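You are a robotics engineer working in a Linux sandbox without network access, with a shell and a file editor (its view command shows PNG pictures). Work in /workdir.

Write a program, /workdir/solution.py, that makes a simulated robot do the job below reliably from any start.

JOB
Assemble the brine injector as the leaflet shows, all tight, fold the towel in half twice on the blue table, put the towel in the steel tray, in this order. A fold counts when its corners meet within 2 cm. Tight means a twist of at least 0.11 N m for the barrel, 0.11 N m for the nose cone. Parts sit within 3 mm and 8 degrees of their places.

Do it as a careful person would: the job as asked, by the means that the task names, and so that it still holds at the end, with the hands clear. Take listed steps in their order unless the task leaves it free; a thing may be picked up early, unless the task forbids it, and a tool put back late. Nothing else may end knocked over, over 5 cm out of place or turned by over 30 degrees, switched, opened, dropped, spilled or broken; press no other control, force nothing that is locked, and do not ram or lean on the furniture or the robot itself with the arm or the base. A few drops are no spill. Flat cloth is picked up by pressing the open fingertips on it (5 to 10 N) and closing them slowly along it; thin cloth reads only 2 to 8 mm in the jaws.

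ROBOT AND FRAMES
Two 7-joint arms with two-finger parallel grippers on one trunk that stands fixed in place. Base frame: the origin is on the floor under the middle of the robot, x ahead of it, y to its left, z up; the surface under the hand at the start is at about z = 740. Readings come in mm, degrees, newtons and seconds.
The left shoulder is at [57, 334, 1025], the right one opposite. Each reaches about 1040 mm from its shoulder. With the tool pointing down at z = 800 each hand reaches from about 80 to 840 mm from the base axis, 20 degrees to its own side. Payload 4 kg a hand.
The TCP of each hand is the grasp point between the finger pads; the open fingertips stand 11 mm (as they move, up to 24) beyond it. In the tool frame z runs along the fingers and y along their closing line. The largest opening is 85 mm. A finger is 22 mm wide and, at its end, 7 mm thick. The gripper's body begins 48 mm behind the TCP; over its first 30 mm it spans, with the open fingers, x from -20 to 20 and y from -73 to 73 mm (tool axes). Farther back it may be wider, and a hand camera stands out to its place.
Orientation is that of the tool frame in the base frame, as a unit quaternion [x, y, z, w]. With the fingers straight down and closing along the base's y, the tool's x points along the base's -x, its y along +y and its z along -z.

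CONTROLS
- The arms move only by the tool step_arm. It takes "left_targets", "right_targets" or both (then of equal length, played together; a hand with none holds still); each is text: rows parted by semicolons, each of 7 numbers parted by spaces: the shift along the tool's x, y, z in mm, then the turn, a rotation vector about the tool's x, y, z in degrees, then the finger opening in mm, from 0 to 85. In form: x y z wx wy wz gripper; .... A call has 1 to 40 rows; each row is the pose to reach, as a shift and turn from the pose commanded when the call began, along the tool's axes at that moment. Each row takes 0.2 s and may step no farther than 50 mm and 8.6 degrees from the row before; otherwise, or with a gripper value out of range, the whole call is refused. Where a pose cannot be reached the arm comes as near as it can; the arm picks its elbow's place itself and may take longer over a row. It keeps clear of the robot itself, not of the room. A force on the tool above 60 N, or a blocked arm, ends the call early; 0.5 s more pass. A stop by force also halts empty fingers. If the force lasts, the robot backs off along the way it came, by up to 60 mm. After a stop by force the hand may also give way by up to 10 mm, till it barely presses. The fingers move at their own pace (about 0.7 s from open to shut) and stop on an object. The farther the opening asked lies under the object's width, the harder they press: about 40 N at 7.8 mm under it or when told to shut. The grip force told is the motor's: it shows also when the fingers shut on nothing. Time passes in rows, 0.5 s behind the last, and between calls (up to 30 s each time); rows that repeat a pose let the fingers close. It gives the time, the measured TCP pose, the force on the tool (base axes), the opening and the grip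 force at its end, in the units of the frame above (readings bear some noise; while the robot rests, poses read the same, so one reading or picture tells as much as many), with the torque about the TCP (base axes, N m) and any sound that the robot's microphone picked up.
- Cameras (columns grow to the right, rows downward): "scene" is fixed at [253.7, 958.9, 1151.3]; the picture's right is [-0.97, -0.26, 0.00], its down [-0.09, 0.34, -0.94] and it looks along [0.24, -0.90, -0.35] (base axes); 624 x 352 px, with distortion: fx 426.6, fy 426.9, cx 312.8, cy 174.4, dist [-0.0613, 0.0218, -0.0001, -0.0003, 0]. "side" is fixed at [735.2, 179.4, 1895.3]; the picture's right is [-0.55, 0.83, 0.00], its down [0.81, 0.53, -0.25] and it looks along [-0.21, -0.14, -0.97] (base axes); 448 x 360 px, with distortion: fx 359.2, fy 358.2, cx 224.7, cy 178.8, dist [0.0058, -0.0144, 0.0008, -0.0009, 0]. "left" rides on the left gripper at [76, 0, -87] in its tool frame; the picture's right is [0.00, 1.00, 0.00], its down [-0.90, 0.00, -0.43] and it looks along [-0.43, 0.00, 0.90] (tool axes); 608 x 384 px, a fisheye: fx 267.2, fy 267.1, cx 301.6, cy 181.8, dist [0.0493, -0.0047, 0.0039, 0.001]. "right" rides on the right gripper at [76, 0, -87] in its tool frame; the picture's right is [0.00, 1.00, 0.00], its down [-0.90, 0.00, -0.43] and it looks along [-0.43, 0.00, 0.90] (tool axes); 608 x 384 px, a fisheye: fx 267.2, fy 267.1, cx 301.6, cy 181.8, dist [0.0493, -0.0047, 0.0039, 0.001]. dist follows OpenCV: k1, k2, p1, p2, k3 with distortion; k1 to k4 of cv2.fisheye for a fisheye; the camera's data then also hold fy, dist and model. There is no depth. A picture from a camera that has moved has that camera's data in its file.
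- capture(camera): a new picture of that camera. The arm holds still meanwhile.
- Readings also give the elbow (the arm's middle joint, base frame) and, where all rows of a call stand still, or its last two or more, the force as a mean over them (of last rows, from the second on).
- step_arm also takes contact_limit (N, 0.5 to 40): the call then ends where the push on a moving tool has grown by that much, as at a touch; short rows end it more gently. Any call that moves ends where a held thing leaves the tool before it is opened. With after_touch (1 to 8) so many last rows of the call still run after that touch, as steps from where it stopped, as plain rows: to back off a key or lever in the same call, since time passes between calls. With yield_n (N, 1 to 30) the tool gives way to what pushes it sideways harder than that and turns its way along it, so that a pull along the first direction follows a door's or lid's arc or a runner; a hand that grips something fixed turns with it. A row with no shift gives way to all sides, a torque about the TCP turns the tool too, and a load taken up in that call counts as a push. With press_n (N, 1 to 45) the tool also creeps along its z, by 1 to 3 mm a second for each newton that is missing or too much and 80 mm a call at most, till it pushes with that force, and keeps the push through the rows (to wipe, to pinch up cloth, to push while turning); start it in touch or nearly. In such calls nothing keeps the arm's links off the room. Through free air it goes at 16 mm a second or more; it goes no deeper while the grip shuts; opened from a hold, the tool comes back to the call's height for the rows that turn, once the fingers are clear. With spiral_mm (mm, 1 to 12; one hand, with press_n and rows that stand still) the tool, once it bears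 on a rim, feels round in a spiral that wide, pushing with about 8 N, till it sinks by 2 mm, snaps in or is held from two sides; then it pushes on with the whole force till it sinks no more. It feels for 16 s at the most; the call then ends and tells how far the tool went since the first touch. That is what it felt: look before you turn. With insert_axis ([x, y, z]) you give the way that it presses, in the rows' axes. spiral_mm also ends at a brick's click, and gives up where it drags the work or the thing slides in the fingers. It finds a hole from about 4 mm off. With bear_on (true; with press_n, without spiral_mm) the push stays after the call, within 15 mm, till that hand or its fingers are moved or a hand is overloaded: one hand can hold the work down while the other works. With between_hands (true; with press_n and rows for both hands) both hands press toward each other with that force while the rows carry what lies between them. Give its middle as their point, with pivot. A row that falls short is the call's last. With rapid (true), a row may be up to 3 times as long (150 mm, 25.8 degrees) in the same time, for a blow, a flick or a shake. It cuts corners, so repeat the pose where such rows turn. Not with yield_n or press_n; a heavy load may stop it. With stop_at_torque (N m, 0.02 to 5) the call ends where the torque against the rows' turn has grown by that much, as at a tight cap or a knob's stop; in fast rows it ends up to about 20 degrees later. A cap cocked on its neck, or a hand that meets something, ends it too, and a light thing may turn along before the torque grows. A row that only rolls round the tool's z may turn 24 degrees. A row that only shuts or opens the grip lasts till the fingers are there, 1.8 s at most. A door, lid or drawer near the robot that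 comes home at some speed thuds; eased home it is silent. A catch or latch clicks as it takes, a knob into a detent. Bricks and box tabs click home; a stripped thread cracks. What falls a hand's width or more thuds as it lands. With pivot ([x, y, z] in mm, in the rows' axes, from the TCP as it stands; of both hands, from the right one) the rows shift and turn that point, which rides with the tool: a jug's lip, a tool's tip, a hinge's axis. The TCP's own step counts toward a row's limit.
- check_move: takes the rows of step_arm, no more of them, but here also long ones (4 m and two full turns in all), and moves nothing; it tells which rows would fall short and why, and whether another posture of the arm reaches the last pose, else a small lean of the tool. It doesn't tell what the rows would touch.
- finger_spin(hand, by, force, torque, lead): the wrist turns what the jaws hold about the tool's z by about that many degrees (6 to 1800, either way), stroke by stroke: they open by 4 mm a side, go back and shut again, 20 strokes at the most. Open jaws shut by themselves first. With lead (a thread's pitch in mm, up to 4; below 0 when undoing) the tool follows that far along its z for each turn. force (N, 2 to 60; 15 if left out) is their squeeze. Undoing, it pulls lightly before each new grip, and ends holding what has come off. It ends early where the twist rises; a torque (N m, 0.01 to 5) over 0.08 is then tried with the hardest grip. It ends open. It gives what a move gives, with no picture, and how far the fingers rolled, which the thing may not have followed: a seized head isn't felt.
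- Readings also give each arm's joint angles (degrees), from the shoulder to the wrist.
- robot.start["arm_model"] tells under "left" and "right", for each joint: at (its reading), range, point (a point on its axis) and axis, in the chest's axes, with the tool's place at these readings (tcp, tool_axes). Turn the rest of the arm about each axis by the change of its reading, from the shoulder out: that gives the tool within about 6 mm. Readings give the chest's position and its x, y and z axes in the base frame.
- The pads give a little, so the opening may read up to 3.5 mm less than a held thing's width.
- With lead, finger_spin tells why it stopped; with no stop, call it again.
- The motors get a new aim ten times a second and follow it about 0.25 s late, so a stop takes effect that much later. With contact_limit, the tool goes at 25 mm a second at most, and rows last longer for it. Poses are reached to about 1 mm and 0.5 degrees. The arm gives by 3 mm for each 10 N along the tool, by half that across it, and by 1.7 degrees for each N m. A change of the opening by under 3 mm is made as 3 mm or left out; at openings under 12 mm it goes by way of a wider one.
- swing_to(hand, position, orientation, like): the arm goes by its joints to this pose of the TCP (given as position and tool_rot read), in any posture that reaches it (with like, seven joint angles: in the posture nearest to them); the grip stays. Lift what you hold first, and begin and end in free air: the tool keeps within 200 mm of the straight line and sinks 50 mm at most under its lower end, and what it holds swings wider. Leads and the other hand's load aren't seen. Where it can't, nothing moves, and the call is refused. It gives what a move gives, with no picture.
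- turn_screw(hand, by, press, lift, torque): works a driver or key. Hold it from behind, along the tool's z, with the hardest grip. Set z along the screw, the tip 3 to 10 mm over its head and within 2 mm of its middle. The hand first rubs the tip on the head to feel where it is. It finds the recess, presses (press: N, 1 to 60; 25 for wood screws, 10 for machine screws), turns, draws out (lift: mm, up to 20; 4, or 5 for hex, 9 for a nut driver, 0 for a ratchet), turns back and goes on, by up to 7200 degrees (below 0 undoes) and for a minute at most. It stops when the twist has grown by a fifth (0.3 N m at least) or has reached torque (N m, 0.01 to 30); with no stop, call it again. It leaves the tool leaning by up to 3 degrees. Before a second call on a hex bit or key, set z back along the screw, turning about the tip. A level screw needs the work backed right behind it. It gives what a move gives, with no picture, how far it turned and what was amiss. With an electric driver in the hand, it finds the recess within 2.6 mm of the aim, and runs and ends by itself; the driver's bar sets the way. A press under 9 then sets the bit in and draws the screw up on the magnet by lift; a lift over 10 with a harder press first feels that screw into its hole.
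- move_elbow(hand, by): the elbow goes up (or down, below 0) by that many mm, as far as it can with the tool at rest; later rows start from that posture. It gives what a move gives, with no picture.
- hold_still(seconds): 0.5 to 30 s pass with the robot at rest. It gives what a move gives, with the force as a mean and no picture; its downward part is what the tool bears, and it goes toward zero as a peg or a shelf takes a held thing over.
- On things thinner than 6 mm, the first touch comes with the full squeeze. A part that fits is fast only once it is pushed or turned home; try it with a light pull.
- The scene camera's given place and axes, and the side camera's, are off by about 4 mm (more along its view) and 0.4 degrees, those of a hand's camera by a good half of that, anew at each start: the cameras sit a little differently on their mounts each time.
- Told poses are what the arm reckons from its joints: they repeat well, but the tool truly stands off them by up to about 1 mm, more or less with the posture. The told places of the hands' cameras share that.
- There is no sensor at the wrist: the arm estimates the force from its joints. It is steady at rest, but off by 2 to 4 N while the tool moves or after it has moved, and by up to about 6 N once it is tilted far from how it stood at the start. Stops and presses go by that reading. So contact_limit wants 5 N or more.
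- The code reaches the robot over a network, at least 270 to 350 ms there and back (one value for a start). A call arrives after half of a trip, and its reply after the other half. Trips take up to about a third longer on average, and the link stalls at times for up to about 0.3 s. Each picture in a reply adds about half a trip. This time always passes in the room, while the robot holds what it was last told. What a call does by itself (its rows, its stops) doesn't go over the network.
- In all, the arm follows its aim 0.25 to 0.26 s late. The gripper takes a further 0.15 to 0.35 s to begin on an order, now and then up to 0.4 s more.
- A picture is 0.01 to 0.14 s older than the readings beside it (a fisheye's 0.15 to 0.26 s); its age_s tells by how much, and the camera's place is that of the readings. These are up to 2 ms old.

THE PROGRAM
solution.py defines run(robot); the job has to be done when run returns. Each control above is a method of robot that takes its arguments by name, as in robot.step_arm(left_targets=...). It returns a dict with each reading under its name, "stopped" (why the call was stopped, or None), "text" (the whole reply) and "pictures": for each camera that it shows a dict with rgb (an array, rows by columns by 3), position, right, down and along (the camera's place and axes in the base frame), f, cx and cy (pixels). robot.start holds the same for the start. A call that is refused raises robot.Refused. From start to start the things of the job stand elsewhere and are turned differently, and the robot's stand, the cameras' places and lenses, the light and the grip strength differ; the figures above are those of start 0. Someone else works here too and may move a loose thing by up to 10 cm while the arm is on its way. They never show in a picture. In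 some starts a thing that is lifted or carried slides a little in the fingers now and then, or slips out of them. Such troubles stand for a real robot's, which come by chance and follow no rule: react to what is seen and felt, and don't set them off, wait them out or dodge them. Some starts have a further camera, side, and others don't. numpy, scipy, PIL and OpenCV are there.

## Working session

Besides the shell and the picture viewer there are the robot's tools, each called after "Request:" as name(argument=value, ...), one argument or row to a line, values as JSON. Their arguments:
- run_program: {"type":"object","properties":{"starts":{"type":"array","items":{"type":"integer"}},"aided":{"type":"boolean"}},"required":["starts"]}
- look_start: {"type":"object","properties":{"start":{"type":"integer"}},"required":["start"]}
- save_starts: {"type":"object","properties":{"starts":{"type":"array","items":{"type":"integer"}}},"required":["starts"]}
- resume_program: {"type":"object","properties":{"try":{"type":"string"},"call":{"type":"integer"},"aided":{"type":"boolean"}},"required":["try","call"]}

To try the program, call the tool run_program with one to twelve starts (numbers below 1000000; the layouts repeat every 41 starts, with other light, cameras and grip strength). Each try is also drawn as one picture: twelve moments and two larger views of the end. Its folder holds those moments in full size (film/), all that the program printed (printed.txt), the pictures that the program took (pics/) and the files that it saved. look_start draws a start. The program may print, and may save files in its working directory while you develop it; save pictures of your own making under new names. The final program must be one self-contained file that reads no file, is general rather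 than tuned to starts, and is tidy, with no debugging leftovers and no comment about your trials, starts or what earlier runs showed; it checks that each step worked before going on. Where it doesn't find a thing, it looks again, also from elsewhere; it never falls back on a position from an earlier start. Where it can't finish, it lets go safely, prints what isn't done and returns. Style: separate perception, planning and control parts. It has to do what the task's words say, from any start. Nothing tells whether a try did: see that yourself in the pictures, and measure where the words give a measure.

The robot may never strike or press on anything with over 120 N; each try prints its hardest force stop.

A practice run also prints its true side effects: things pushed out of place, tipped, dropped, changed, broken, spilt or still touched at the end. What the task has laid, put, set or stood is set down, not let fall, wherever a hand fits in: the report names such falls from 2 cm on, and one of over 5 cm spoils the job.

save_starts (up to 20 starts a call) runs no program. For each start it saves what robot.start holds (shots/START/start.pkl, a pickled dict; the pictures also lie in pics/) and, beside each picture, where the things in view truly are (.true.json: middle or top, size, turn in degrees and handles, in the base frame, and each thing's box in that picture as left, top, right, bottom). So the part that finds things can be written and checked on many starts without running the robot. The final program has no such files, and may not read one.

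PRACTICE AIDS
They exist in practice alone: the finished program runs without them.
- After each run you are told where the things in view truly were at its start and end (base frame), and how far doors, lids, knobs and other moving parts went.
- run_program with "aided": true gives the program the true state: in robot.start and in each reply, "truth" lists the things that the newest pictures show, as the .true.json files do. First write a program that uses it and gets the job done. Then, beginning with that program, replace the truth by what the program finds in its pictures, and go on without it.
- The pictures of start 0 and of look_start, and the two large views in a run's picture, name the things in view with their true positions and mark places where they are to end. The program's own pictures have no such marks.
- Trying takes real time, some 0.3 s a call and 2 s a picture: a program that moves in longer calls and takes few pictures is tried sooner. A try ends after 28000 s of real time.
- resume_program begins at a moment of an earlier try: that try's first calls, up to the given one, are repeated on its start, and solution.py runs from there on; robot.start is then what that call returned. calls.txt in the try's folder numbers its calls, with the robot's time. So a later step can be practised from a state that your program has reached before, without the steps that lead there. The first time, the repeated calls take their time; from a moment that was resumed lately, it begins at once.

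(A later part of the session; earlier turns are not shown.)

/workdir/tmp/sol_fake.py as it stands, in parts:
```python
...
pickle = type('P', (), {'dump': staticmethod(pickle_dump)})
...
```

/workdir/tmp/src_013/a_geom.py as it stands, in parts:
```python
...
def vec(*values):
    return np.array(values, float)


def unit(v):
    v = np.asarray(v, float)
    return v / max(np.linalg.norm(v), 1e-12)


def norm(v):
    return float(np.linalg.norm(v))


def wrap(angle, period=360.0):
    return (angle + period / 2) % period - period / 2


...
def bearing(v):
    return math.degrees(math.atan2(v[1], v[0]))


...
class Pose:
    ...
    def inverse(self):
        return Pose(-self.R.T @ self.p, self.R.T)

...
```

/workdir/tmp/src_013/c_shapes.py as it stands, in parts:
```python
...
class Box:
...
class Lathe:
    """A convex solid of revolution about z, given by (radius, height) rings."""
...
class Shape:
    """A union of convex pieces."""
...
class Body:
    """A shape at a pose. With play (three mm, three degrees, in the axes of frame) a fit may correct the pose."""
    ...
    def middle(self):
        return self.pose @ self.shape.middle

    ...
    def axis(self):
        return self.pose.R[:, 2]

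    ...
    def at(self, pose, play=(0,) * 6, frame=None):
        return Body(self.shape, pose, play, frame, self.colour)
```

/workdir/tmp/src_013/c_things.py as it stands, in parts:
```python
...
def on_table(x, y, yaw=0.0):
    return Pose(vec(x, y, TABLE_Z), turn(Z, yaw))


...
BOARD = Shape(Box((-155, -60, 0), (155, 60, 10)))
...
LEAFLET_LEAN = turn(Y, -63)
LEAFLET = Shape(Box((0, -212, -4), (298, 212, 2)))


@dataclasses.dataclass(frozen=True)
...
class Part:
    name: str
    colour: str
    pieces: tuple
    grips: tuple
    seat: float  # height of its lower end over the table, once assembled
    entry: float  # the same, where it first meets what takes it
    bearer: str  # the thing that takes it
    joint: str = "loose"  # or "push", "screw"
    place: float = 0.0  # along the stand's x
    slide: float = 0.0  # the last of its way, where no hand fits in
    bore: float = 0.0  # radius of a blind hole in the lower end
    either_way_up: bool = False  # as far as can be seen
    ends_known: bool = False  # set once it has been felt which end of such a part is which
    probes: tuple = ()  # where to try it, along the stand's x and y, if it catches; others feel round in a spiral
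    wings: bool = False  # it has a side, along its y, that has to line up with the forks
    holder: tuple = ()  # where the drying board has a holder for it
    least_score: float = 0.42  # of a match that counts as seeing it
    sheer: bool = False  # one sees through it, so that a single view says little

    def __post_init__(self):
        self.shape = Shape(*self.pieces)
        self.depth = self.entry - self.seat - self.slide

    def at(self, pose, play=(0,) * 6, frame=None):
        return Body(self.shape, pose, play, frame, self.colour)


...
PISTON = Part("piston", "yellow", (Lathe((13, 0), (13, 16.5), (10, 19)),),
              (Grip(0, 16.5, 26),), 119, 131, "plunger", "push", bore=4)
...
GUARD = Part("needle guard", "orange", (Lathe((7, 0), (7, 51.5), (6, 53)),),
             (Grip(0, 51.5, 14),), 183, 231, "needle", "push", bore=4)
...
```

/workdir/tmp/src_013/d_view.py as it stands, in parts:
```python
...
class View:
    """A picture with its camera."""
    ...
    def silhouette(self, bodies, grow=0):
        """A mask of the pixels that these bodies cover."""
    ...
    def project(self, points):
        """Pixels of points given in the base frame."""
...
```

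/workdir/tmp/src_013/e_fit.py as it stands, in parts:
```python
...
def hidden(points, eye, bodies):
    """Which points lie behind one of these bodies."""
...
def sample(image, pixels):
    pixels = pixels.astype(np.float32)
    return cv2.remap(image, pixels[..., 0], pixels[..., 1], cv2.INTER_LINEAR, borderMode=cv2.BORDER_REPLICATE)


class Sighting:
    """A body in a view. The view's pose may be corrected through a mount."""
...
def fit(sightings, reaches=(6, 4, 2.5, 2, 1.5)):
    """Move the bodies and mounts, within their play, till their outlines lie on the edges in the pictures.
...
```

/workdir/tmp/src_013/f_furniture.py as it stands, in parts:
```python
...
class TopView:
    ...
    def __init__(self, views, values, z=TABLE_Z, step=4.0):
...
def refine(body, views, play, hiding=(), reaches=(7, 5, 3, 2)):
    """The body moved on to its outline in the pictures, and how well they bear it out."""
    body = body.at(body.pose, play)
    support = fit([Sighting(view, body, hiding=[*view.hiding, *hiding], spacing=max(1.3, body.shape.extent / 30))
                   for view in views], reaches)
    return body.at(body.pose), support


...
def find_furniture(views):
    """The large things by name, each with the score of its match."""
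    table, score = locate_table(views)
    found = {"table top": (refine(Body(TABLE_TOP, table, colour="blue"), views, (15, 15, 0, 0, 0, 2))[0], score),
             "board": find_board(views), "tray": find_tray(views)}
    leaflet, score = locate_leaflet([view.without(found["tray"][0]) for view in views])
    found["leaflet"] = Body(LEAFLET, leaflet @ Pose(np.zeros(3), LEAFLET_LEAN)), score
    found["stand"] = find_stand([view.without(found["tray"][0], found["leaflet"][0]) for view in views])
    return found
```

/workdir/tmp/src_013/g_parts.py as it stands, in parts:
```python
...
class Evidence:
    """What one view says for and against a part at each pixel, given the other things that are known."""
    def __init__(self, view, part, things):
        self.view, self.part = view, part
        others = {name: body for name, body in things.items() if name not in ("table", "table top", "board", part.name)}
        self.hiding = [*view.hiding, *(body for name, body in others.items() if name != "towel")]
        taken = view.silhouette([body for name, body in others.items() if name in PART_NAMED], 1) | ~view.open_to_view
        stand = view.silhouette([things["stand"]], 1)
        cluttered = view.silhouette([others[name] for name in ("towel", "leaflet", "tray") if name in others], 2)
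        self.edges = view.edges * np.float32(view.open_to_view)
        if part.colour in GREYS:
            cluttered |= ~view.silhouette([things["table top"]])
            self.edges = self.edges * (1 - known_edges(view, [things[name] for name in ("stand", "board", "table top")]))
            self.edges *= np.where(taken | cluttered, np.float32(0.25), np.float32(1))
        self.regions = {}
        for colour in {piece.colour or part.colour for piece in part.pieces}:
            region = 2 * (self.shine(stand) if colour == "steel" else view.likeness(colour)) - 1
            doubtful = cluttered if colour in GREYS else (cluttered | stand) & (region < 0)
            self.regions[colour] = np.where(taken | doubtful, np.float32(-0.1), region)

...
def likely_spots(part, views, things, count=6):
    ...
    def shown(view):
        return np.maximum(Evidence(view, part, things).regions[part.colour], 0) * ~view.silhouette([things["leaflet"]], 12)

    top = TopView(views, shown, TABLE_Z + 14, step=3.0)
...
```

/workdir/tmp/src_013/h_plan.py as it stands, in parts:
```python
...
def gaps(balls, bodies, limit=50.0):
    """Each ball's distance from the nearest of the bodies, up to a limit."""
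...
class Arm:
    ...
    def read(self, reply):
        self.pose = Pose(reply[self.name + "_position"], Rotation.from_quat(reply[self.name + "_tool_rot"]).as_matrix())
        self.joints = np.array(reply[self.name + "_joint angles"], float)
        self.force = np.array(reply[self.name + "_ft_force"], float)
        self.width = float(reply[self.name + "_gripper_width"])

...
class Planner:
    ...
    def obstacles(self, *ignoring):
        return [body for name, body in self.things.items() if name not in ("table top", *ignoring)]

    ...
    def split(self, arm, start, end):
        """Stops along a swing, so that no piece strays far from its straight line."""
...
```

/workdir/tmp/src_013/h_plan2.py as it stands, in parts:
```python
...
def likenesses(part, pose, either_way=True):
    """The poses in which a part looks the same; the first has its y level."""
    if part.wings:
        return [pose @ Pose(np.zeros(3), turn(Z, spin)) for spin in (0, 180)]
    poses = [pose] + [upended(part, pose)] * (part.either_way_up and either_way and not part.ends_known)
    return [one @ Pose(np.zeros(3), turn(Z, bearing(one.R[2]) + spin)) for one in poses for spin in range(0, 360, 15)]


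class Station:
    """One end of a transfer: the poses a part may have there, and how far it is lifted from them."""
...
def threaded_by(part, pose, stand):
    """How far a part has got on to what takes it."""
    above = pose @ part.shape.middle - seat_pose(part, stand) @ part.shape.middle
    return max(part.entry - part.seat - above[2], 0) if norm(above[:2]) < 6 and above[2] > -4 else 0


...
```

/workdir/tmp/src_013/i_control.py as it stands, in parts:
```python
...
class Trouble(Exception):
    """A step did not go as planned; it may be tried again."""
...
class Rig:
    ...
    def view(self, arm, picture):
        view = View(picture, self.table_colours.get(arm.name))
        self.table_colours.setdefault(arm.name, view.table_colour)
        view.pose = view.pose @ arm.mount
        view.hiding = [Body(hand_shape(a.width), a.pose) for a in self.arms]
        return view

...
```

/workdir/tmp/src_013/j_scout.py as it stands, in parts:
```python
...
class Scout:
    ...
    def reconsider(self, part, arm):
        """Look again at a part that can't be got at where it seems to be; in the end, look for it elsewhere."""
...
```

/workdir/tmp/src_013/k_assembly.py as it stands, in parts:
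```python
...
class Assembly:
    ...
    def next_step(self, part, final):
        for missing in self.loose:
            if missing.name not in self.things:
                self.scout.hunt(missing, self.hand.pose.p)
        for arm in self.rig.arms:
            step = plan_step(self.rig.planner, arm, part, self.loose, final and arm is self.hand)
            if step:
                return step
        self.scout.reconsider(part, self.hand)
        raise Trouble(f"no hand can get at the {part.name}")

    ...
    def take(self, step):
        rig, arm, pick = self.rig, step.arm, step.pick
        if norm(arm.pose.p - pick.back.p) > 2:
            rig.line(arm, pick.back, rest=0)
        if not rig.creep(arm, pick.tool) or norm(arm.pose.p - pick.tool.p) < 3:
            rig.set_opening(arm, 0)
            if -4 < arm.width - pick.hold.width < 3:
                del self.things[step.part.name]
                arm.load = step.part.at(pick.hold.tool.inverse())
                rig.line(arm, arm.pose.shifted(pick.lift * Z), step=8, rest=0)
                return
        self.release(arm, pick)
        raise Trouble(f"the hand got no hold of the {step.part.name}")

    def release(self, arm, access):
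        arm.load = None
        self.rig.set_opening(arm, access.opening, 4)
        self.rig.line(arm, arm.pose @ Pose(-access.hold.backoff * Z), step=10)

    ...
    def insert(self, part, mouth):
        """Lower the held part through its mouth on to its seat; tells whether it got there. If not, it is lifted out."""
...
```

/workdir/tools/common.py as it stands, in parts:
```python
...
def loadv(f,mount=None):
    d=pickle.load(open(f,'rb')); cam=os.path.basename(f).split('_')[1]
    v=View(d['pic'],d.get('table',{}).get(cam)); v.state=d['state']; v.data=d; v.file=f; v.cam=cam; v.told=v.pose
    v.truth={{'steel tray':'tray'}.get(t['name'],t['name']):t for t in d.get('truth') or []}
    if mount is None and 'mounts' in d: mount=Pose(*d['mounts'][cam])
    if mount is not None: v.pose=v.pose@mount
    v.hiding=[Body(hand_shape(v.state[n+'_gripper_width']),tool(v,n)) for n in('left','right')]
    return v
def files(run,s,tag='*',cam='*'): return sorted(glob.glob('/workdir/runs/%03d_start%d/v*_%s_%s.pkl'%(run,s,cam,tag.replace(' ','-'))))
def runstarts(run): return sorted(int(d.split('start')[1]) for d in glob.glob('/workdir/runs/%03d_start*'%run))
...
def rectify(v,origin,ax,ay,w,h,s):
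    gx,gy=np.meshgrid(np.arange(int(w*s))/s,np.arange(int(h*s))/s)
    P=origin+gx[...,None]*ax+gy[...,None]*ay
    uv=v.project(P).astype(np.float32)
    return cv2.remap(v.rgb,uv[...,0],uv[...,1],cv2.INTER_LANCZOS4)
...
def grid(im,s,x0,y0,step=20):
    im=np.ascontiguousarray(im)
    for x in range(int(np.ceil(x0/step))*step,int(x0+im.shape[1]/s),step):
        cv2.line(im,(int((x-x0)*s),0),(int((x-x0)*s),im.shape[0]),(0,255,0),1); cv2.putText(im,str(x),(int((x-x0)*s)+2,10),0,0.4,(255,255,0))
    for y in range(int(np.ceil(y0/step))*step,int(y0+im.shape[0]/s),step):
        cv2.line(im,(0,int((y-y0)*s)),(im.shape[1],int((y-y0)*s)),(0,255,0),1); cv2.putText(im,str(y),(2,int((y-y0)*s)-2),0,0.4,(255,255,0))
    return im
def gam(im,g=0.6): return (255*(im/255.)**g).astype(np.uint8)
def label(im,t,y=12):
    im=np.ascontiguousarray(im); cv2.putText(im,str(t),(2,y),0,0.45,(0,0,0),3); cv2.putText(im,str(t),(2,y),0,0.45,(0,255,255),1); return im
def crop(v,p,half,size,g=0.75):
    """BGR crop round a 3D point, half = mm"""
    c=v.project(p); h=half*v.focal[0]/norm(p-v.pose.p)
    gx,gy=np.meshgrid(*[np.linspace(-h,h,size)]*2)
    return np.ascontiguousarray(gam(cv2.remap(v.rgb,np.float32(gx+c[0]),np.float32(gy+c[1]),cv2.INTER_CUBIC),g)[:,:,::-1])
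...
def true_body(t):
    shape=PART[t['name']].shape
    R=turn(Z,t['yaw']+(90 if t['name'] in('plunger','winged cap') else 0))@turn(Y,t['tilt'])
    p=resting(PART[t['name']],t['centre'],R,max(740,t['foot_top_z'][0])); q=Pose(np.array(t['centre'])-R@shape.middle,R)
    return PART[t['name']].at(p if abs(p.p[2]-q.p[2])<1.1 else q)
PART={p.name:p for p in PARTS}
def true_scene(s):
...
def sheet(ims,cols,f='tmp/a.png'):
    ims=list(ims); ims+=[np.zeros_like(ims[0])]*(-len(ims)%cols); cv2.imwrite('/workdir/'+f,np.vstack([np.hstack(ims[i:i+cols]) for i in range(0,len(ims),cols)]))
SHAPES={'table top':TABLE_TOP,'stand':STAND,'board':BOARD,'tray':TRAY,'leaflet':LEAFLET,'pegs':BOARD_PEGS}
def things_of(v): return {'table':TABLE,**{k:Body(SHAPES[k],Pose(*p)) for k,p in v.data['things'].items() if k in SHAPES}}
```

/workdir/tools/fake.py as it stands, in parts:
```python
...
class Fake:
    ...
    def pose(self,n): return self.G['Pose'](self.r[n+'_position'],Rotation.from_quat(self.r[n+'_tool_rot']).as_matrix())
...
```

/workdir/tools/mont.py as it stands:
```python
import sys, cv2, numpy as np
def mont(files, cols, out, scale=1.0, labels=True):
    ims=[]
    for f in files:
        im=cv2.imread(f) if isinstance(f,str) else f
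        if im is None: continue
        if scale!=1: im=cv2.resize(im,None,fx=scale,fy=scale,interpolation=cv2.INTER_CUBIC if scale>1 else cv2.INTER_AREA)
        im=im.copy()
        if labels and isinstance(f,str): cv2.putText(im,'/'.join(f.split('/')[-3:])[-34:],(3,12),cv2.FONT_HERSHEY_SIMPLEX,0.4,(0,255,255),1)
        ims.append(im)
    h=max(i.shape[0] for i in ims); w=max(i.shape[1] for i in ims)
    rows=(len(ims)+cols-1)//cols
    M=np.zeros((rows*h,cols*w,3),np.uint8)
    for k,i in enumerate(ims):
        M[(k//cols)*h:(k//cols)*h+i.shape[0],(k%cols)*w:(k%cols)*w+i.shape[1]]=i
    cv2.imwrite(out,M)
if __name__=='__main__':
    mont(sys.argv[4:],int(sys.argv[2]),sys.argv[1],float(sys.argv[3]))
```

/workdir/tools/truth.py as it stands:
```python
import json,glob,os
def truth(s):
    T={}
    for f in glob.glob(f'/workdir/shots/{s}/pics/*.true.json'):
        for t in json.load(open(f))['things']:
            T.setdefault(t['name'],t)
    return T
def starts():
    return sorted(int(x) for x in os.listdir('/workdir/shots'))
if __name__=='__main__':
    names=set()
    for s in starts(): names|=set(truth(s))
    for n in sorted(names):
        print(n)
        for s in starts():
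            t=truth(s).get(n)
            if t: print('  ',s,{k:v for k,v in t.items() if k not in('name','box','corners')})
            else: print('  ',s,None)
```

```bash
cd /workdir && cat src/h_plan2.py; grep -n "def refine" -A22 src/e_fit.py
```

```text
# ---------------------------------------------------------------------------
# Planning: how to hold a part
# ---------------------------------------------------------------------------

@dataclasses.dataclass(eq=False)
class Hold:
    tool: Pose  # in the part's frame
    width: float
    slant: tuple  # (azimuth, tilt) of the fingers against the part's axis
    backoff: float  # how far the open hand draws back till it is clear of the part
    cost: float


@dataclasses.dataclass
class Access:
    """The hand at a part, where it takes it up or lets it go."""

    hold: Hold
    part: Pose
    opening: float
    lift: float
    cost: float
    joints: np.ndarray = None  # rows: at the part, drawn back, lifted
    lean: tuple = (0, 0, 0)  # of the hand once it is drawn back

    @property
    def tool(self):
        return self.part @ self.hold.tool

    @property
    def back(self):
        return (self.tool @ Pose(-self.hold.backoff * Z)).turned(from_rotvec(self.lean))

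    @property
    def over(self):
        return self.tool.shifted(self.lift * Z)

    @property
    def stops(self):
        return list(zip((self.tool, self.back, self.over), self.joints))


def shortfall(value, enough):
    """From 1 at nothing to 0 at enough."""
    return np.maximum(1 - value / enough, 0) ** 2


@functools.cache
def holds_of(part):
    """The ways in which the pads get a fair hold of a part."""
    holds = {}
    tilts = (0, 12, 24, 35, 45, 55, 70, 90, 110, 135)[:8 if part in (COLLAR, SPRING) else 10]
    for grip in part.grips:
        tip, line = fingertip(grip.width), lattice([0], [grip.wing], spaced(grip.low, grip.high, 0.5))
        spots = lattice(np.linspace(grip.high, grip.low, 5), (0, -7, 7), (2, 3.5, 5, 8, 12, 18))
        for slant in itertools.product(grip.azimuths, {sign * tilt for tilt in tilts for sign in (1, -1)}):
            R = down(*slant)
            for height, aside, depth in spots:
                tool = Pose(vec(0, grip.wing, height) - R @ vec(aside, 0, tip - depth), R)
                local = tool.inverse() @ line
                touched = local[(np.abs(local[:, 0]) < 10) & (local[:, 2] < tip - 1) & (local[:, 2] > tip - 35)]
                key = (grip, slant, *np.rint(tool.p @ R / min(1.5, (grip.high - grip.low) / 7)))
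                if len(touched) < 7 or key in holds:
                    continue
                x, _, z = touched.mean(0)
                cost = (3 * shortfall(len(touched) / 2, 12) + shortfall(len(touched) / 2, 26) + (x / 8) ** 2
                        + 8 * shortfall(tip - local[np.abs(local[:, 0]) < 10, 2].min(), 6) + max(tip - z - 16, 0) / 4
                        + abs(slant[1]) / 40 + grip.cost)
                backoff = np.clip(tip - (tool.inverse() @ part.shape.vertices)[:, 2].min() + 25, 45, 95)
                holds[key] = Hold(tool, grip.width, slant, backoff, cost)
        for key in [key for key in holds if key[0] is grip]:
            balls = placed_at(hand_balls(grip.width + 2), [holds[key].tool])[0]
            if (part.shape.distance(balls[:, :3]) - balls[:, 3] * np.where(balls[:, 3] > 5, 1.15, 1)).min() < 0.5:
                del holds[key]
    return list(holds.values())


def end_holds_of(part):
    """Holds from end to end, which are good only for putting a lying part elsewhere."""
    length, R = part.shape.height, down(0, 90) @ turn(Z, 90)
    return [Hold(Pose(part.shape.middle - R @ vec(aside, 0, fingertip(length) - depth), R), length, (), 55, 8 - depth / 2 + abs(aside) / 4)
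            for aside in range(-8, 9, 2) for depth in (2, 4) if length < 72]


def presses_of(part):
    """The lowest edge of the shut fingers on a part's top. The needle goes between them, and they bear on its hub."""
    width, top = (7.0, 19.5) if part is NEEDLE else (0.0, part.shape.height)
    slants = [(down(0, tilt), tilt) for tilt in (0, 12, -12, 24, -24, 35, -35, 55, -55)]
    return [Hold(Pose(top * Z - R @ vec(-11 * np.sign(R[2, 0]), 0, fingertip(width)), R), width, (0, tilt), 45, abs(tilt) / 12)
            for R, tilt in slants]


def likenesses(part, pose, either_way=True):
    """The poses in which a part looks the same; the first has its y level."""
    if part.wings:
        return [pose @ Pose(np.zeros(3), turn(Z, spin)) for spin in (0, 180)]
    poses = [pose] + [upended(part, pose)] * (part.either_way_up and either_way and not part.ends_known)
    return [one @ Pose(np.zeros(3), turn(Z, bearing(one.R[2]) + spin)) for one in poses for spin in range(0, 360, 15)]


class Station:
    """One end of a transfer: the poses a part may have there, and how far it is lifted from them."""

    def __init__(self, planner, arm, part, poses, lift=40.0, costs=0.0):
        self.planner, self.arm, self.part, self.poses, self.lift = planner, arm, part, poses, lift
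        self.costs = np.zeros(len(poses)) + costs
        self.p, self.R = np.array([pose.p for pose in poses]), np.array([pose.R for pose in poses])
        self.guesses = {}

    def guess(self, holds):
        """For each hold and pose a first guess of the cost, from the arm's reach and the table alone."""
        fresh = {hold.slant: hold for hold in sorted(holds, key=lambda hold: -hold.cost) if hold.slant not in self.guesses}
        for slant, hold in fresh.items():
            tools = [pose @ hold.tool for pose in self.poses]
            spans = np.array([norm(t.p - self.arm.kinematics.hand * t.R[:, 2] - self.arm.kinematics.shoulder) for t in tools])
            usable = np.flatnonzero((spans < 760) & (self.R[:, 2] @ hold.tool.R[:, 2] < 0.3))
            cost = np.full(len(tools), np.inf)
            if len(usable):
                cost[usable] = np.minimum(self.arm.kinematics.postures([tools[i] for i in usable])[1].min(1), 8)
            self.guesses[slant] = cost + self.costs + self.skew(self.R @ hold.tool.R)
        lowest = [self.p[:, 2] + ((hold.tool @ hand_balls(hold.width)[:, :3]) @ self.R[:, 2].T - hand_balls(hold.width)[:, 3:]).min(0)
                  for hold in holds]
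        return np.where(np.array(lowest) > TABLE_Z + 1, [self.guesses[hold.slant] for hold in holds], np.inf)

    @staticmethod
    def skew(R):
        """What it costs that the fingers don't close on a level line."""
        return (R[:, 2, 1] / 0.25) ** 2

    def crowding(self, opening, p, R, shifts):
        """What it costs that the hand comes near things, at these poses and shifted from them."""
        balls = hand_balls(opening) + np.outer(hand_balls(opening)[:, 3] > 20, (0, 0, 0, 7))
        balls = np.concatenate([placed(balls, p + shift, R) for shift in shifts], 1)
        things = self.planner.things
        plate, forks = (Body(shape, things["stand"].pose) for shape in (PLATE, FORKS))
        levels = gaps(balls, [things["table"], things["board"], plate], 6).min(1)
        others = gaps(balls, [forks, *self.planner.obstacles("table", "board", "stand", "towel", self.part.name)], 8).min(1)
        towel = gaps(balls, [things["towel"]], 10).min(1)
        cost = 2 * shortfall(levels, 6) + 4 * shortfall(others, 8) + np.minimum(1 - towel / 10, 2)
        return np.where((levels > 1) & (others > 1.2), cost, np.inf)

    def best(self, hold, guesses):
        """The cheapest access with this hold, or None."""
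        rows = np.argsort(guesses)[:min(np.isfinite(guesses).sum(), 48)]
        p, R = self.p[rows] + self.R[rows] @ hold.tool.p, self.R[rows] @ hold.tool.R
        cost = self.crowding(hold.width, p, R, [rise * Z for rise in (0, min(15, self.lift), self.lift / 2, self.lift)])
        rows, p, R, cost = (values[np.isfinite(cost)] for values in (rows, p, R, cost))
        if not len(rows):
            return None
        back = [-way * R[:, :, 2] for way in (0, 10, 22, hold.backoff)]
        openings = np.minimum(hold.width + vec(13, 6), 85)
        spread = np.array([self.crowding(opening, p, R, back) + extra for opening, extra in zip(openings, (0, 1.5))])
        cost = cost + spread.min(0) + self.skew(R)
        for i in np.argsort(cost + guesses[rows])[:4]:
            access = Access(hold, self.poses[rows[i]], openings[spread[:, i].argmin()], self.lift, cost[i] + self.costs[rows[i]])
            if np.isfinite(cost[i]):
                access.joints, strain = self.planner.posture(self.arm, [access.tool, access.back, access.over])
                if np.isfinite(strain):
                    return dataclasses.replace(access, cost=access.cost + strain)
        return None


def plan_transfer(holds, stations, patience=40):
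    """The cheapest accesses to the stations that share one hold, or None."""
    guesses = [station.guess(holds) for station in stations]
    bounds = np.array([hold.cost for hold in holds]) + sum(guess.min(1) for guess in guesses)
    best, least = None, np.inf
    for i in np.argsort(bounds):
        patience -= best is not None
        if bounds[i] >= least - 0.2 or not patience:
            break
        accesses = []
        for station, guess in zip(stations, guesses):
            if None not in accesses:
                accesses.append(station.best(holds[i], guess[i]))
        cost = np.inf if None in accesses else holds[i].cost + sum(access.cost for access in accesses)
        if cost < least:
            best, least = accesses, cost
    return best, least


def matched(part, old, new):
    """Of the poses in which the part looks as at the new one, that nearest to the old."""
    if part.wings:
        return min(likenesses(part, new), key=lambda pose: old.gap(pose)[1])
    axis = new.R[:, 2] * (np.sign(new.R[:, 2] @ old.R[:, 2]) if part.either_way_up else 1)
    R = align(old.R[:, 2], axis) @ old.R
    return Pose(new @ part.shape.middle - R @ part.shape.middle, R)


def seat_pose(part, stand):
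    return stand.pose @ Pose(vec(part.place, 0, part.seat))


def seat_station(planner, arm, part):
    """The hand had best not look along the same line as its helper."""
    poses = likenesses(part, seat_pose(part, planner.things["stand"]).shifted(part.slide * Z), False)
    return Station(planner, arm, part, poses, part.depth + 35, [0.8 * pose.R[1, 0] ** 2 for pose in poses])


def threaded_by(part, pose, stand):
    """How far a part has got on to what takes it."""
    above = pose @ part.shape.middle - seat_pose(part, stand) @ part.shape.middle
    return max(part.entry - part.seat - above[2], 0) if norm(above[:2]) < 6 and above[2] > -4 else 0


def pick_station(planner, arm, part, pose):
    return Station(planner, arm, part, likenesses(part, pose), 40 + threaded_by(part, pose, planner.things["stand"]))


def plan_press(planner, arm, part, pose):
    """The access to a part that is to be pressed home from above, or None."""
    accesses, _ = plan_transfer(presses_of(part), [Station(planner, arm, part, likenesses(part, pose), 55 + 30 * (part is NEEDLE))])
    return accesses and accesses[0]


def plan_spin(planner, arm, part, pose):
    """The access from straight above to a part on its thread, or None. Leaning as it rises spares the arm's reach."""
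    hold = min((hold for hold in holds_of(part) if hold.slant == (0, 0) and abs(hold.tool.p[0]) < 1), key=lambda hold: hold.cost)
    lean = 7 * unit(np.cross(Z, arm.kinematics.shoulder - pose.p))
    accesses = [Access(hold, spun, hold.width + 16, 10, 0, lean=lean) for spun in likenesses(part, pose, False)]
    for access in accesses:
        access.joints, access.cost = planner.posture(arm, [access.tool, access.back, access.over])
    return min((access for access in accesses if access.joints is not None), key=lambda access: access.cost, default=None)


def free_spot(things, part):
    """A place on the table with room round it and in easy reach."""
    spots = things["stand"].pose @ lattice(range(-260, 61, 15), range(-230, 331, 15), [8])
    others = [body for name, body in things.items() if name not in ("table", "table top", part.name)]
    room = gaps(np.pad(spots, ((0, 0), (0, 1))), others, 150) - part.shape.extent
    rim = (TABLE_TOP.vertices.max(0) - np.abs(things["table top"].pose.inverse() @ spots))[:, :2].min(1) - part.shape.extent
    cost = 12 * shortfall(room, 65) + 12 * shortfall(rim, 55) + np.linalg.norm((spots - vec(490, 280, 0))[:, :2] / (90, 200), axis=1)
    return spots[cost.argmin()]


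def rest_station(planner, arm, part):
    """Ways to set a part down in a free place, at what it costs the first arm to get it from there on to its seat."""
    spot, seat, poses, costs = free_spot(planner.things, part), seat_station(planner, planner.arms[0], part), [], []
    lies = [(np.eye(3), 2.0 * (part.shape.height > 45))]
    lies += [(turn(Z, yaw) @ turn(Y, 90), 6.0 * part.wings) for yaw in range(0, 180 if part in (COLLAR, SPRING) else 360, 45)]
    for R, risk in lies:
        pick = pick_station(planner, seat.arm, part, resting(part, spot, R, TABLE_Z))
        poses += pick.poses
        costs += [risk + min(plan_transfer(holds_of(part), [pick, seat], 8)[1], 30)] * len(pick.poses)
    return Station(planner, arm, part, poses, costs=costs)


@dataclasses.dataclass
class Transfer:
    arm: Arm
    part: Part
    pick: Access
    place: Access
    kind: str  # "seat", "aside", or "push" with the fingers shut


def plan_push(planner, arm, part):
    """Pushing a part along with the shut fingers, out of a tight spot to where it can be taken, or None."""
    body, options = planner.things[part.name], []
    station, points = pick_station(planner, arm, part, body.pose), body.pose @ part.shape.samples(6)
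    shut, floor = Hold(Pose(np.zeros(3)), 0.0, (), 70, 0), level_under(body.middle, planner.things)
    for angle, length in itertools.product(range(0, 360, 30), (25, 42, 65, 90)):
        way = planner.things["stand"].pose.R @ heading(angle)
        track = np.pad(points + spaced(0, length, 6)[:, None, None] * way, ((0, 0), (0, 0), (0, 1)))
        rubbing = -gaps(track + (0, 0, 2, 0), planner.obstacles(part.name, "towel"), 0).min()
        behind = vec(*body.middle[:2], floor + 3.5) - (((body.middle - points) @ way).max() + 13) * way
        tools = [Pose(behind + aside * np.cross(Z, way), down(bearing(way) + yaw)) @ Pose(-fingertip(0) * Z)
                 for aside in range(-10, 11) for yaw in (90, 270)]
        shifts = [*np.outer((15, 40, 70), Z), *np.outer(spaced(0, length + 5, 7), way), (length + 5) * way + 40 * Z]
        costs = station.crowding(0.0, np.array([t.p for t in tools]), np.array([t.R for t in tools]), shifts)
        shift = length * way
        options += [(cost + rubbing + norm((t.p - behind)[:2]) / 5 + length / 20, t, shift) for cost, t in zip(costs, tools) if rubbing < 7]
    tried = []
    for cost, tool, shift in sorted(options, key=lambda option: option[0]):
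        joints, _ = planner.posture(arm, [tool, tool.shifted(70 * Z), tool.shifted(shift)]) if cost < np.inf else (None, 0)
        if joints is not None and not any(shift is other for other in tried):
            tried.append(shift)
            moved, hold = body.pose.shifted(shift), dataclasses.replace(shut, tool=body.pose.inverse() @ tool)
            if plan_transfer(holds_of(part) + end_holds_of(part), [pick_station(planner, arm, part, moved)], 1)[0]:
                return Transfer(arm, part, *(Access(hold, pose, 0.0, 70, cost, joints) for pose in (body.pose, moved)), "push")
    return None


def plan_step(planner, arm, part, loose, final):
    """The next transfer towards getting a part on to its seat (final) or just elsewhere, or None.

    It may be a detour by a free place, the removal of a loose neighbour that is in the way, or a push."""
    def pick(subject):
        return pick_station(planner, arm, subject, planner.things[subject.name].pose)

    def detour(subject):
        return plan_transfer(holds_of(subject) + end_holds_of(subject), [pick(subject), rest_station(planner, arm, subject)])

    def distance(other):
        return planner.things[other.name].distance(planner.things[part.name].pose @ part.shape.vertices).min()

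    direct, cost = plan_transfer(holds_of(part), [pick(part), seat_station(planner, arm, part)]) if final else (None, np.inf)
    aside, total = detour(part) if cost > 9 else (None, np.inf)
    if direct or aside:
        return Transfer(arm, part, *aside, "aside") if total + 2 < cost else Transfer(arm, part, *direct, "seat")
    for other in sorted((other for other in loose if other is not part and other.name in planner.things), key=distance):
        aside = distance(other) < 25 and detour(other)[0]
        if aside:
            return Transfer(arm, other, *aside, "aside")
    return plan_push(planner, arm, part)
```

```bash
cd /workdir && rm -f tmp/a.png && cat > tmp/lf.py <<'EOF'
import sys; sys.path.insert(0,'tools')
from common import *
near=[]
for s in range(41):
    th=true_scene(s)
    if 'leaflet' not in th: continue
    L=Pose(th['leaflet'].pose.p, th['leaflet'].pose.R@LEAFLET_LEAN.T)
    for n in PART:
        if n in th:
            q=L.inverse()@th[n].middle
            if q[0]>-25 and abs(q[1])<300: near.append((s,n,q[:2].round().tolist()))
print(near)
ims=[]
for run,s in ((13,28),(13,31),(13,17)):
    for f in files(run,s,'survey')[:5]:
        v=loadv(f); th=true_scene(s); L=Pose(th['leaflet'].pose.p, th['leaflet'].pose.R@LEAFLET_LEAN.T)
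        if v.cam=='left' and os.path.basename(f)[:4] in('v001','v003'):
            im=rectify(v,L@vec(300,350,2),-L.R[:,1],-L.R[:,0],700,400,0.75)
            ims.append(label(grid(gam(im,0.8),0.75,-350,-300,50)[:,:,::-1],'%d %s'%(s,os.path.basename(f))))
sheet(ims,3)
EOF
python tmp/lf.py
```

```text
Traceback (most recent call last):
  File "/workdir/tmp/lf.py", line 5, in <module>
    th=true_scene(s)
  File "/workdir/tools/common.py", line 91, in true_scene
    T=truth(s); t=np.array(T['blue table']['top']); th={'table':TABLE}
                           ~^^^^^^^^^^^^^^
KeyError: 'blue table'
```

View /workdir/tmp/a.png

```text
The path /workdir/tmp/a.png does not exist. Please provide a valid path.
```

```bash
cd /workdir && ls shots | wc -l; cat tools/truth.py; sed -i 's/for s in range(41):/for s in [s for s in starts() if "blue table" in truth(s)]:/' tmp/lf.py; python tmp/lf.py
```

```text
41
import json,glob,os
def truth(s):
    T={}
    for f in glob.glob(f'/workdir/shots/{s}/pics/*.true.json'):
        for t in json.load(open(f))['things']:
            T.setdefault(t['name'],t)
    return T
def starts():
    return sorted(int(x) for x in os.listdir('/workdir/shots'))
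if __name__=='__main__':
    names=set()
    for s in starts(): names|=set(truth(s))
    for n in sorted(names):
        print(n)
        for s in starts():
            t=truth(s).get(n)
            if t: print('  ',s,{k:v for k,v in t.items() if k not in('name','box','corners')})
            else: print('  ',s,None)
[(16, 'piston', [30.0, 293.0]), (22, 'wide nozzle', [33.0, 256.0])]Traceback (most recent call last):
  File "/workdir/tmp/lf.py", line 16, in <module>
    v=loadv(f); th=true_scene(s); L=Pose(th['leaflet'].pose.p, th['leaflet'].pose.R@LEAFLET_LEAN.T)
                                         ~~^^^^^^^^^^^
KeyError: 'leaflet'
```

```bash
cd /workdir && rm -f tmp/a.png && cat > tmp/lf.py <<'EOF'
import sys; sys.path.insert(0,'tools')
from common import *
ims=[]
for run,s in ((13,28),(13,31),(13,17)):
    fs=files(run,s,'survey'); th=things_of(loadv(fs[-1])); L=Pose(th['leaflet'].pose.p, th['leaflet'].pose.R@LEAFLET_LEAN.T)
    print(s,L.p,bearing(L.R[:,0]),th['table top'].pose.p)
    for f in (fs[0],fs[2]):
        v=loadv(f)
        im=rectify(v,L@vec(300,350,2),-L.R[:,1],-L.R[:,0],700,400,0.75)
        ims.append(label(grid(gam(im,0.8),0.75,-350,-300,100)[:,:,::-1],'%d %s'%(s,os.path.basename(f))))
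    st=pickle.load(open('runs/%03d_start%d/start.pkl'%(run,s),'rb'))
    v=View(st['pictures']['scene']); ims.append(cv2.resize(crop(v,L@vec(80,100,80),300,600),(525,525))[150:450])
sheet(ims,3)
EOF
python tmp/lf.py
```

```text
28 [802.    66.67 740.  ] 5.5 [729.98  74.74 740.  ]
31 [687.33  20.   740.  ] -11.499999999999998 [679.82 -21.63 740.  ]
17 [830. 204. 740.] -3.4999999999999996 [730.87  23.83 740.  ]
```

View /workdir/tmp/a.png

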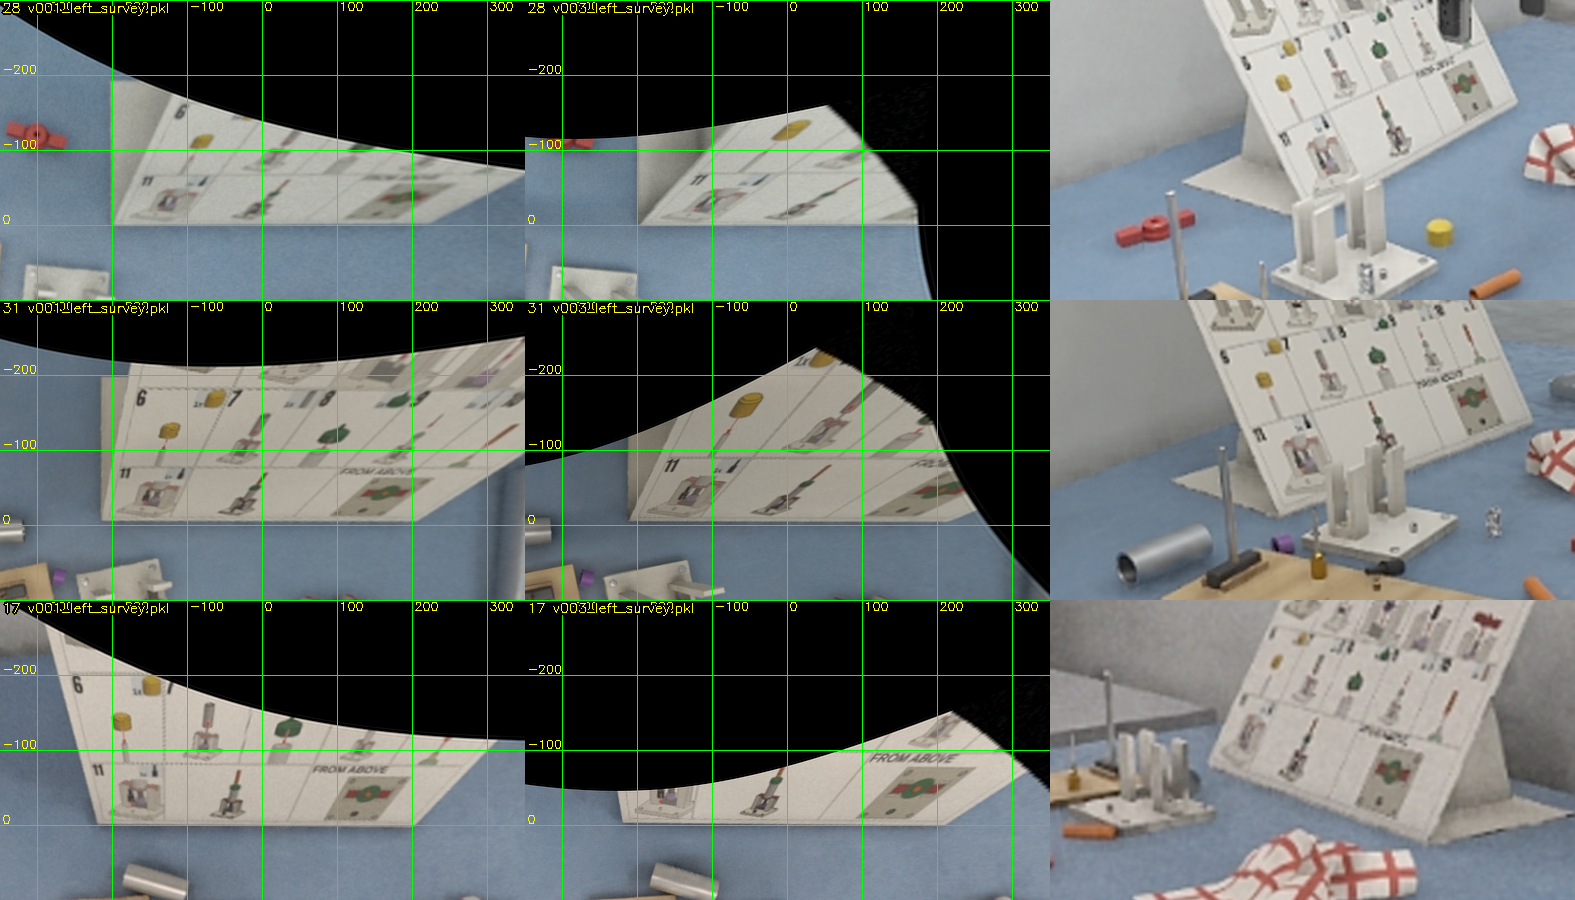

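```bash
cd /workdir && python - <<'EOF'
def sub(p,a,b):
    s=open(p).read(); assert s.count(a)==1,(p,a,s.count(a)); open(p,'w').write(s.replace(a,b))
sub('src/c_things.py','''LEAFLET = Shape(Box((0, -212, -4), (298, 212, 2)))
''','''LEAFLET = Shape(Box((0, -212, -4), (298, 212, 2)))
LEAFLET_FOOT = Shape(Box((0, -212, 0), (200, 212, 3)))
''')
sub('src/f_furniture.py','''    found["leaflet"] = Body(LEAFLET, leaflet @ Pose(np.zeros(3), LEAFLET_LEAN)), score
''','''    found["leaflet"] = Body(LEAFLET, leaflet @ Pose(np.zeros(3), LEAFLET_LEAN)), score
    found["leaflet's foot"] = Body(LEAFLET_FOOT, leaflet), score
''')
sub('src/g_parts.py','''for name in ("towel", "leaflet", "tray") if name in others], 2)''','''for name in ("towel", "leaflet", "leaflet's foot", "tray") if name in others], 2)''')
sub('src/g_parts.py','''        return np.maximum(Evidence(view, part, things).regions[part.colour], 0) * ~view.silhouette([things["leaflet"]], 12)
''','''        leaflet = view.silhouette([things["leaflet"], things["leaflet's foot"]], 12)
        return np.maximum(Evidence(view, part, things).regions[part.colour], 0) * ~leaflet
''')
sub('src/c_things.py','''    probes: tuple = ()''','''    caution: float = 0.0  # extra room for the fingers, once they have met something beside it
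    probes: tuple = ()''')
sub('src/h_plan2.py','''    def __init__(self, planner, arm, part, poses, lift=40.0, costs=0.0):
        self.planner, self.arm, self.part, self.poses, self.lift = planner, arm, part, poses, lift
''','''    def __init__(self, planner, arm, part, poses, lift=40.0, costs=0.0, caution=0.0):
        self.planner, self.arm, self.part, self.poses, self.lift, self.caution = planner, arm, part, poses, lift, caution
''')
sub('src/h_plan2.py','''        levels = gaps(balls, [things["table"], things["board"], plate], 6).min(1)
        others = gaps(balls, [forks, *self.planner.obstacles("table", "board", "stand", "towel", self.part.name)], 8).min(1)
''','''        others = [forks, *self.planner.obstacles("table", "board", "stand", "towel", self.part.name)]
        levels, others = (gaps(balls, bodies, enough + self.caution).min(1) - self.caution
                          for bodies, enough in (([things["board"], plate], 6), (others, 8)))
        levels = np.minimum(levels, gaps(balls, [things["table"]], 6).min(1))
''')
sub('src/h_plan2.py','''    return Station(planner, arm, part, likenesses(part, pose), 40 + threaded_by(part, pose, planner.things["stand"]))
''','''    return Station(planner, arm, part, likenesses(part, pose), 40 + threaded_by(part, pose, planner.things["stand"]), 0, part.caution)
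''')
sub('src/k_assembly.py','''        self.release(arm, pick)
        raise Trouble(f"the hand got no hold''','''        self.release(arm, pick)
        step.part.caution = (step.part.caution + 1.5) % 6
        raise Trouble(f"the hand got no hold''')
sub('src/k_assembly.py','''        self.scout.reconsider(part, self.hand)
''','''        part.caution = 0.0
        self.scout.reconsider(part, self.hand)
''')
sub('src/k_assembly.py','''                del self.things[step.part.name]
                arm.load =''','''                del self.things[step.part.name]
                step.part.caution = 0.0
                arm.load =''')
sub('tools/common.py',"'leaflet':LEAFLET,","'leaflet':LEAFLET,\"leaflet's foot\":LEAFLET_FOOT,")
sub('tools/common.py',"    for n in PART:\n        if n in T: th[n]=true_body(T[n])","        th[\"leaflet's foot\"]=Body(LEAFLET_FOOT,Pose(th['leaflet'].pose.p,R))\n    for n in PART:\n        if n in T: th[n]=true_body(T[n])")
EOF
cat > tmp/bd.py <<'EOF'
import sys; sys.path.insert(0,'tools')
from common import *
E=[]
for run in (7,10,11,13):
  for s in runstarts(run):
    fs=files(run,s,'survey')
    if len(fs)<7: continue
    V=[loadv(f) for f in fs]; th=things_of(V[-1]); t=truth(s).get('drying board') or next((v.truth['drying board'] for v in V if 'drying board' in v.truth),None)
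    t=next((v.truth['drying board'] for v in V if 'drying board' in v.truth),t)
    T=on_table(*t['centre'][:2],t['yaw']+90); b=Body(BOARD,th['board'].pose,colour='wood')
    near=[v for v in V[2:] if 'board' in v.data['things']]
    def err(b): return np.append(T.R.T[:2]@(b.pose.p-T.p),wrap(bearing(b.pose.R[:,0])-bearing(T.R[:,0]),180))
    r=[err(b)]+[err(refine(b,vs,(5,5,0,0,0,2),[th['stand']],re)[0]) for vs,re in ((near[:3],(7,5,3,2)),(near,(7,5,3,2)),(near,(7,5,3,2,1.5)))]
    print(run,s,len(near),*r); E.append(r)
print(np.sqrt((np.array(E)**2).mean(0)))
EOF
python tmp/bd.py
```

```text
10 0 5 [0.79 2.19 0.04] [ 0.89  1.62 -0.23] [ 0.84  1.84 -0.24] [ 0.87  1.82 -0.25]
10 1 5 [ 0.25 -0.56  0.01] [-0.16 -0.07 -0.  ] [-0.04 -0.02 -0.02] [-0.03 -0.07 -0.02]
10 3 5 [ 0.33 -1.48 -0.62] [ 0.39  1.64 -0.53] [ 0.33  2.08 -0.56] [ 0.31  2.12 -0.58]
10 9 5 [-0.01  2.43 -0.54] [-0.09  0.01 -0.36] [-0.08  0.04 -0.38] [-0.03 -0.01 -0.39]
10 10 5 [-0.11  1.33  0.03] [-1.65  0.39 -0.04] [-1.12  0.44 -0.05] [-1.14  0.44 -0.06]
10 14 5 [ 2.15  1.53 -0.16] [ 2.66  1.31 -0.2 ] [ 2.4   1.36 -0.2 ] [ 2.46  1.32 -0.2 ]
11 1 5 [ 0.37 -0.56  0.04] [-0.08 -0.01  0.01] [-0.02  0.05 -0.03] [-0.01  0.   -0.03]
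11 9 5 [-0.08  2.62 -0.5 ] [ 0.12  0.12 -0.32] [ 0.2   0.35 -0.29] [ 0.22  0.33 -0.29]
11 14 5 [ 2.05  1.55 -0.16] [ 2.5   1.32 -0.24] [ 2.35  1.38 -0.23] [ 2.4   1.36 -0.23]
11 20 5 [-0.96  2.44  0.41] [1.24 1.81 0.19] [1.13 2.02 0.21] [1.13 1.99 0.22]
13 17 5 [-0.15 -0.78  0.06] [ 1.41 -0.33  0.07] [ 1.29 -0.26  0.07] [ 1.29 -0.28  0.07]
13 20 5 [-0.99  2.41  0.39] [1.12 1.86 0.2 ] [1.17 2.06 0.22] [1.23 2.04 0.23]
13 28 5 [ 0.35  1.54 -0.12] [0.13 0.61 0.01] [-0.16  0.62  0.01] [-0.12  0.55 -0.  ]
13 31 5 [0.87 2.31 0.29] [0.9  1.73 0.02] [0.72 1.78 0.01] [0.75 1.75 0.  ]
[[0.95 1.83 0.31]
 [1.27 1.17 0.23]
 [1.14 1.3  0.24]
 [1.17 1.29 0.24]]
```

```bash
cd /workdir && cat > tmp/ea.py <<'EOF'
import sys; sys.path.insert(0,'tools')
from common import *
R={}
for f in sorted(glob.glob('runs/0[01]*_start*/v*_*.pkl')):
    if int(f[5:8])<5 or not any(k in f for k in ('survey','guard','piston-look','piston-h')): continue
    try: v=loadv(f)
    except Exception: continue
    for part in (GUARD,PISTON):
        t=v.truth.get(part.name)
        if not t or t['centre'][2]>790: continue
        body=true_body(t)
        if norm(body.middle-v.pose.p)>400 or not sample(np.float32(v.open_to_view),v.project(body.middle[None,None]))[0,0]>0.9: continue
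        body=body.at(body.pose,(3,3,0.5,0,0,3)); sup=fit([Sighting(v,body,hiding=v.hiding,spacing=1.5)],(4,3,2,1.5))
        if sup<0.5: continue
        for end,side in ((0,-1),(body.shape.height,1)):
            spots=body.pose@(end*Z+0.45*part.bore*Lathe.CIRCLE[::6]); facing=side*body.axis@unit(v.pose.p-spots[0])
            if facing>0.2 and not hidden(spots,v.pose.p,v.hiding).any():
                own=v.light[v.silhouette([body])]; b=sample(v.light,v.project(spots[None])).mean()/np.percentile(own,60)
                R.setdefault((part.name,side),[]).append((round(facing,2),round(float(b),2),int(norm(body.middle-v.pose.p)),f[5:16].replace('_start',':').split('/')[0]))
for k,r in R.items():
    r=sorted(r); print(k,len(r))
    for lo,hi in ((0.2,0.35),(0.35,0.5),(0.5,0.7),(0.7,1.01)):
        for far in (0,1):
            b=[x[1] for x in r if lo<=x[0]<hi and (x[2]>265)==far]
            if b: print('  ',lo,hi,'far' if far else 'near',len(b),np.percentile(b,(0,10,50,90,100)))
EOF
timeout 560 python tmp/ea.py
```

```text
('piston', 1) 130
   0.5 0.7 near 14 [1.01 1.03 1.1  1.13 1.18]
   0.5 0.7 far 21 [1.06 1.08 1.16 1.19 1.23]
   0.7 1.01 near 35 [0.96 1.   1.02 1.08 1.11]
   0.7 1.01 far 60 [1.   1.01 1.03 1.08 1.11]
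('needle guard', -1) 14
   0.2 0.35 near 7 [0.32 0.41 0.57 0.92 1.06]
   0.2 0.35 far 2 [0.56 0.58 0.66 0.73 0.75]
   0.35 0.5 near 2 [0.24 0.25 0.28 0.3  0.31]
   0.35 0.5 far 2 [0.53 0.55 0.62 0.7  0.72]
   0.5 0.7 far 1 [0.24 0.24 0.24 0.24 0.24]
('needle guard', 1) 11
   0.2 0.35 near 3 [0.55 0.55 0.57 0.59 0.59]
   0.2 0.35 far 4 [0.46 0.62 1.01 1.04 1.04]
   0.35 0.5 far 3 [0.46 0.46 0.47 1.03 1.17]
   0.5 0.7 near 1 [1.36 1.36 1.36 1.36 1.36]
('piston', -1) 1
   0.2 0.35 near 1 [0.94 0.94 0.94 0.94 0.94]
```

```bash
cd /workdir && rm -f tmp/a.png && cat > tmp/ea2.py <<'EOF'
import sys; sys.path.insert(0,'tools')
from common import *
ims=[]
for f in sorted(glob.glob('runs/0[01]*_start*/v*_*.pkl')):
    if int(f[5:8])<5 or not any(k in f for k in ('guard',)): continue
    try: v=loadv(f)
    except Exception: continue
    part=GUARD; t=v.truth.get(part.name)
    if not t: continue
    body=true_body(t)
    if norm(body.middle-v.pose.p)>400: continue
    body=body.at(body.pose,(3,3,0.5,1,1,3)); sup=fit([Sighting(v,body,hiding=v.hiding,spacing=1.5)],(4,3,2,1.5))
    for end,side in ((0,-1),(body.shape.height,1)):
        spots=body.pose@(end*Z+0.45*part.bore*Lathe.CIRCLE[::6]); facing=side*body.axis@unit(v.pose.p-spots[0])
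        ring=body.pose@(end*Z+5.3*Lathe.CIRCLE[::3])
        if facing>0.2 and not hidden(spots,v.pose.p,v.hiding).any():
            own=v.light[v.silhouette([body])]; c=sample(v.light,v.project(spots[None])).mean(); b=c/np.percentile(own,60); r=sample(v.light,v.project(ring[None]))[0]
            im=crop(v,body.pose@(end*Z),22,150); label(im,'%s:%s %+d f%.1f'%(f[6:8],f.split('start')[1].split('/')[0],side,facing)); label(im,'%.2f %.2f s%.1f'%(b,c/np.median(r),sup),145); ims.append(im)
print(len(ims)); sheet(ims[:60],10)
EOF
timeout 560 python tmp/ea2.py
```

```text
60
```

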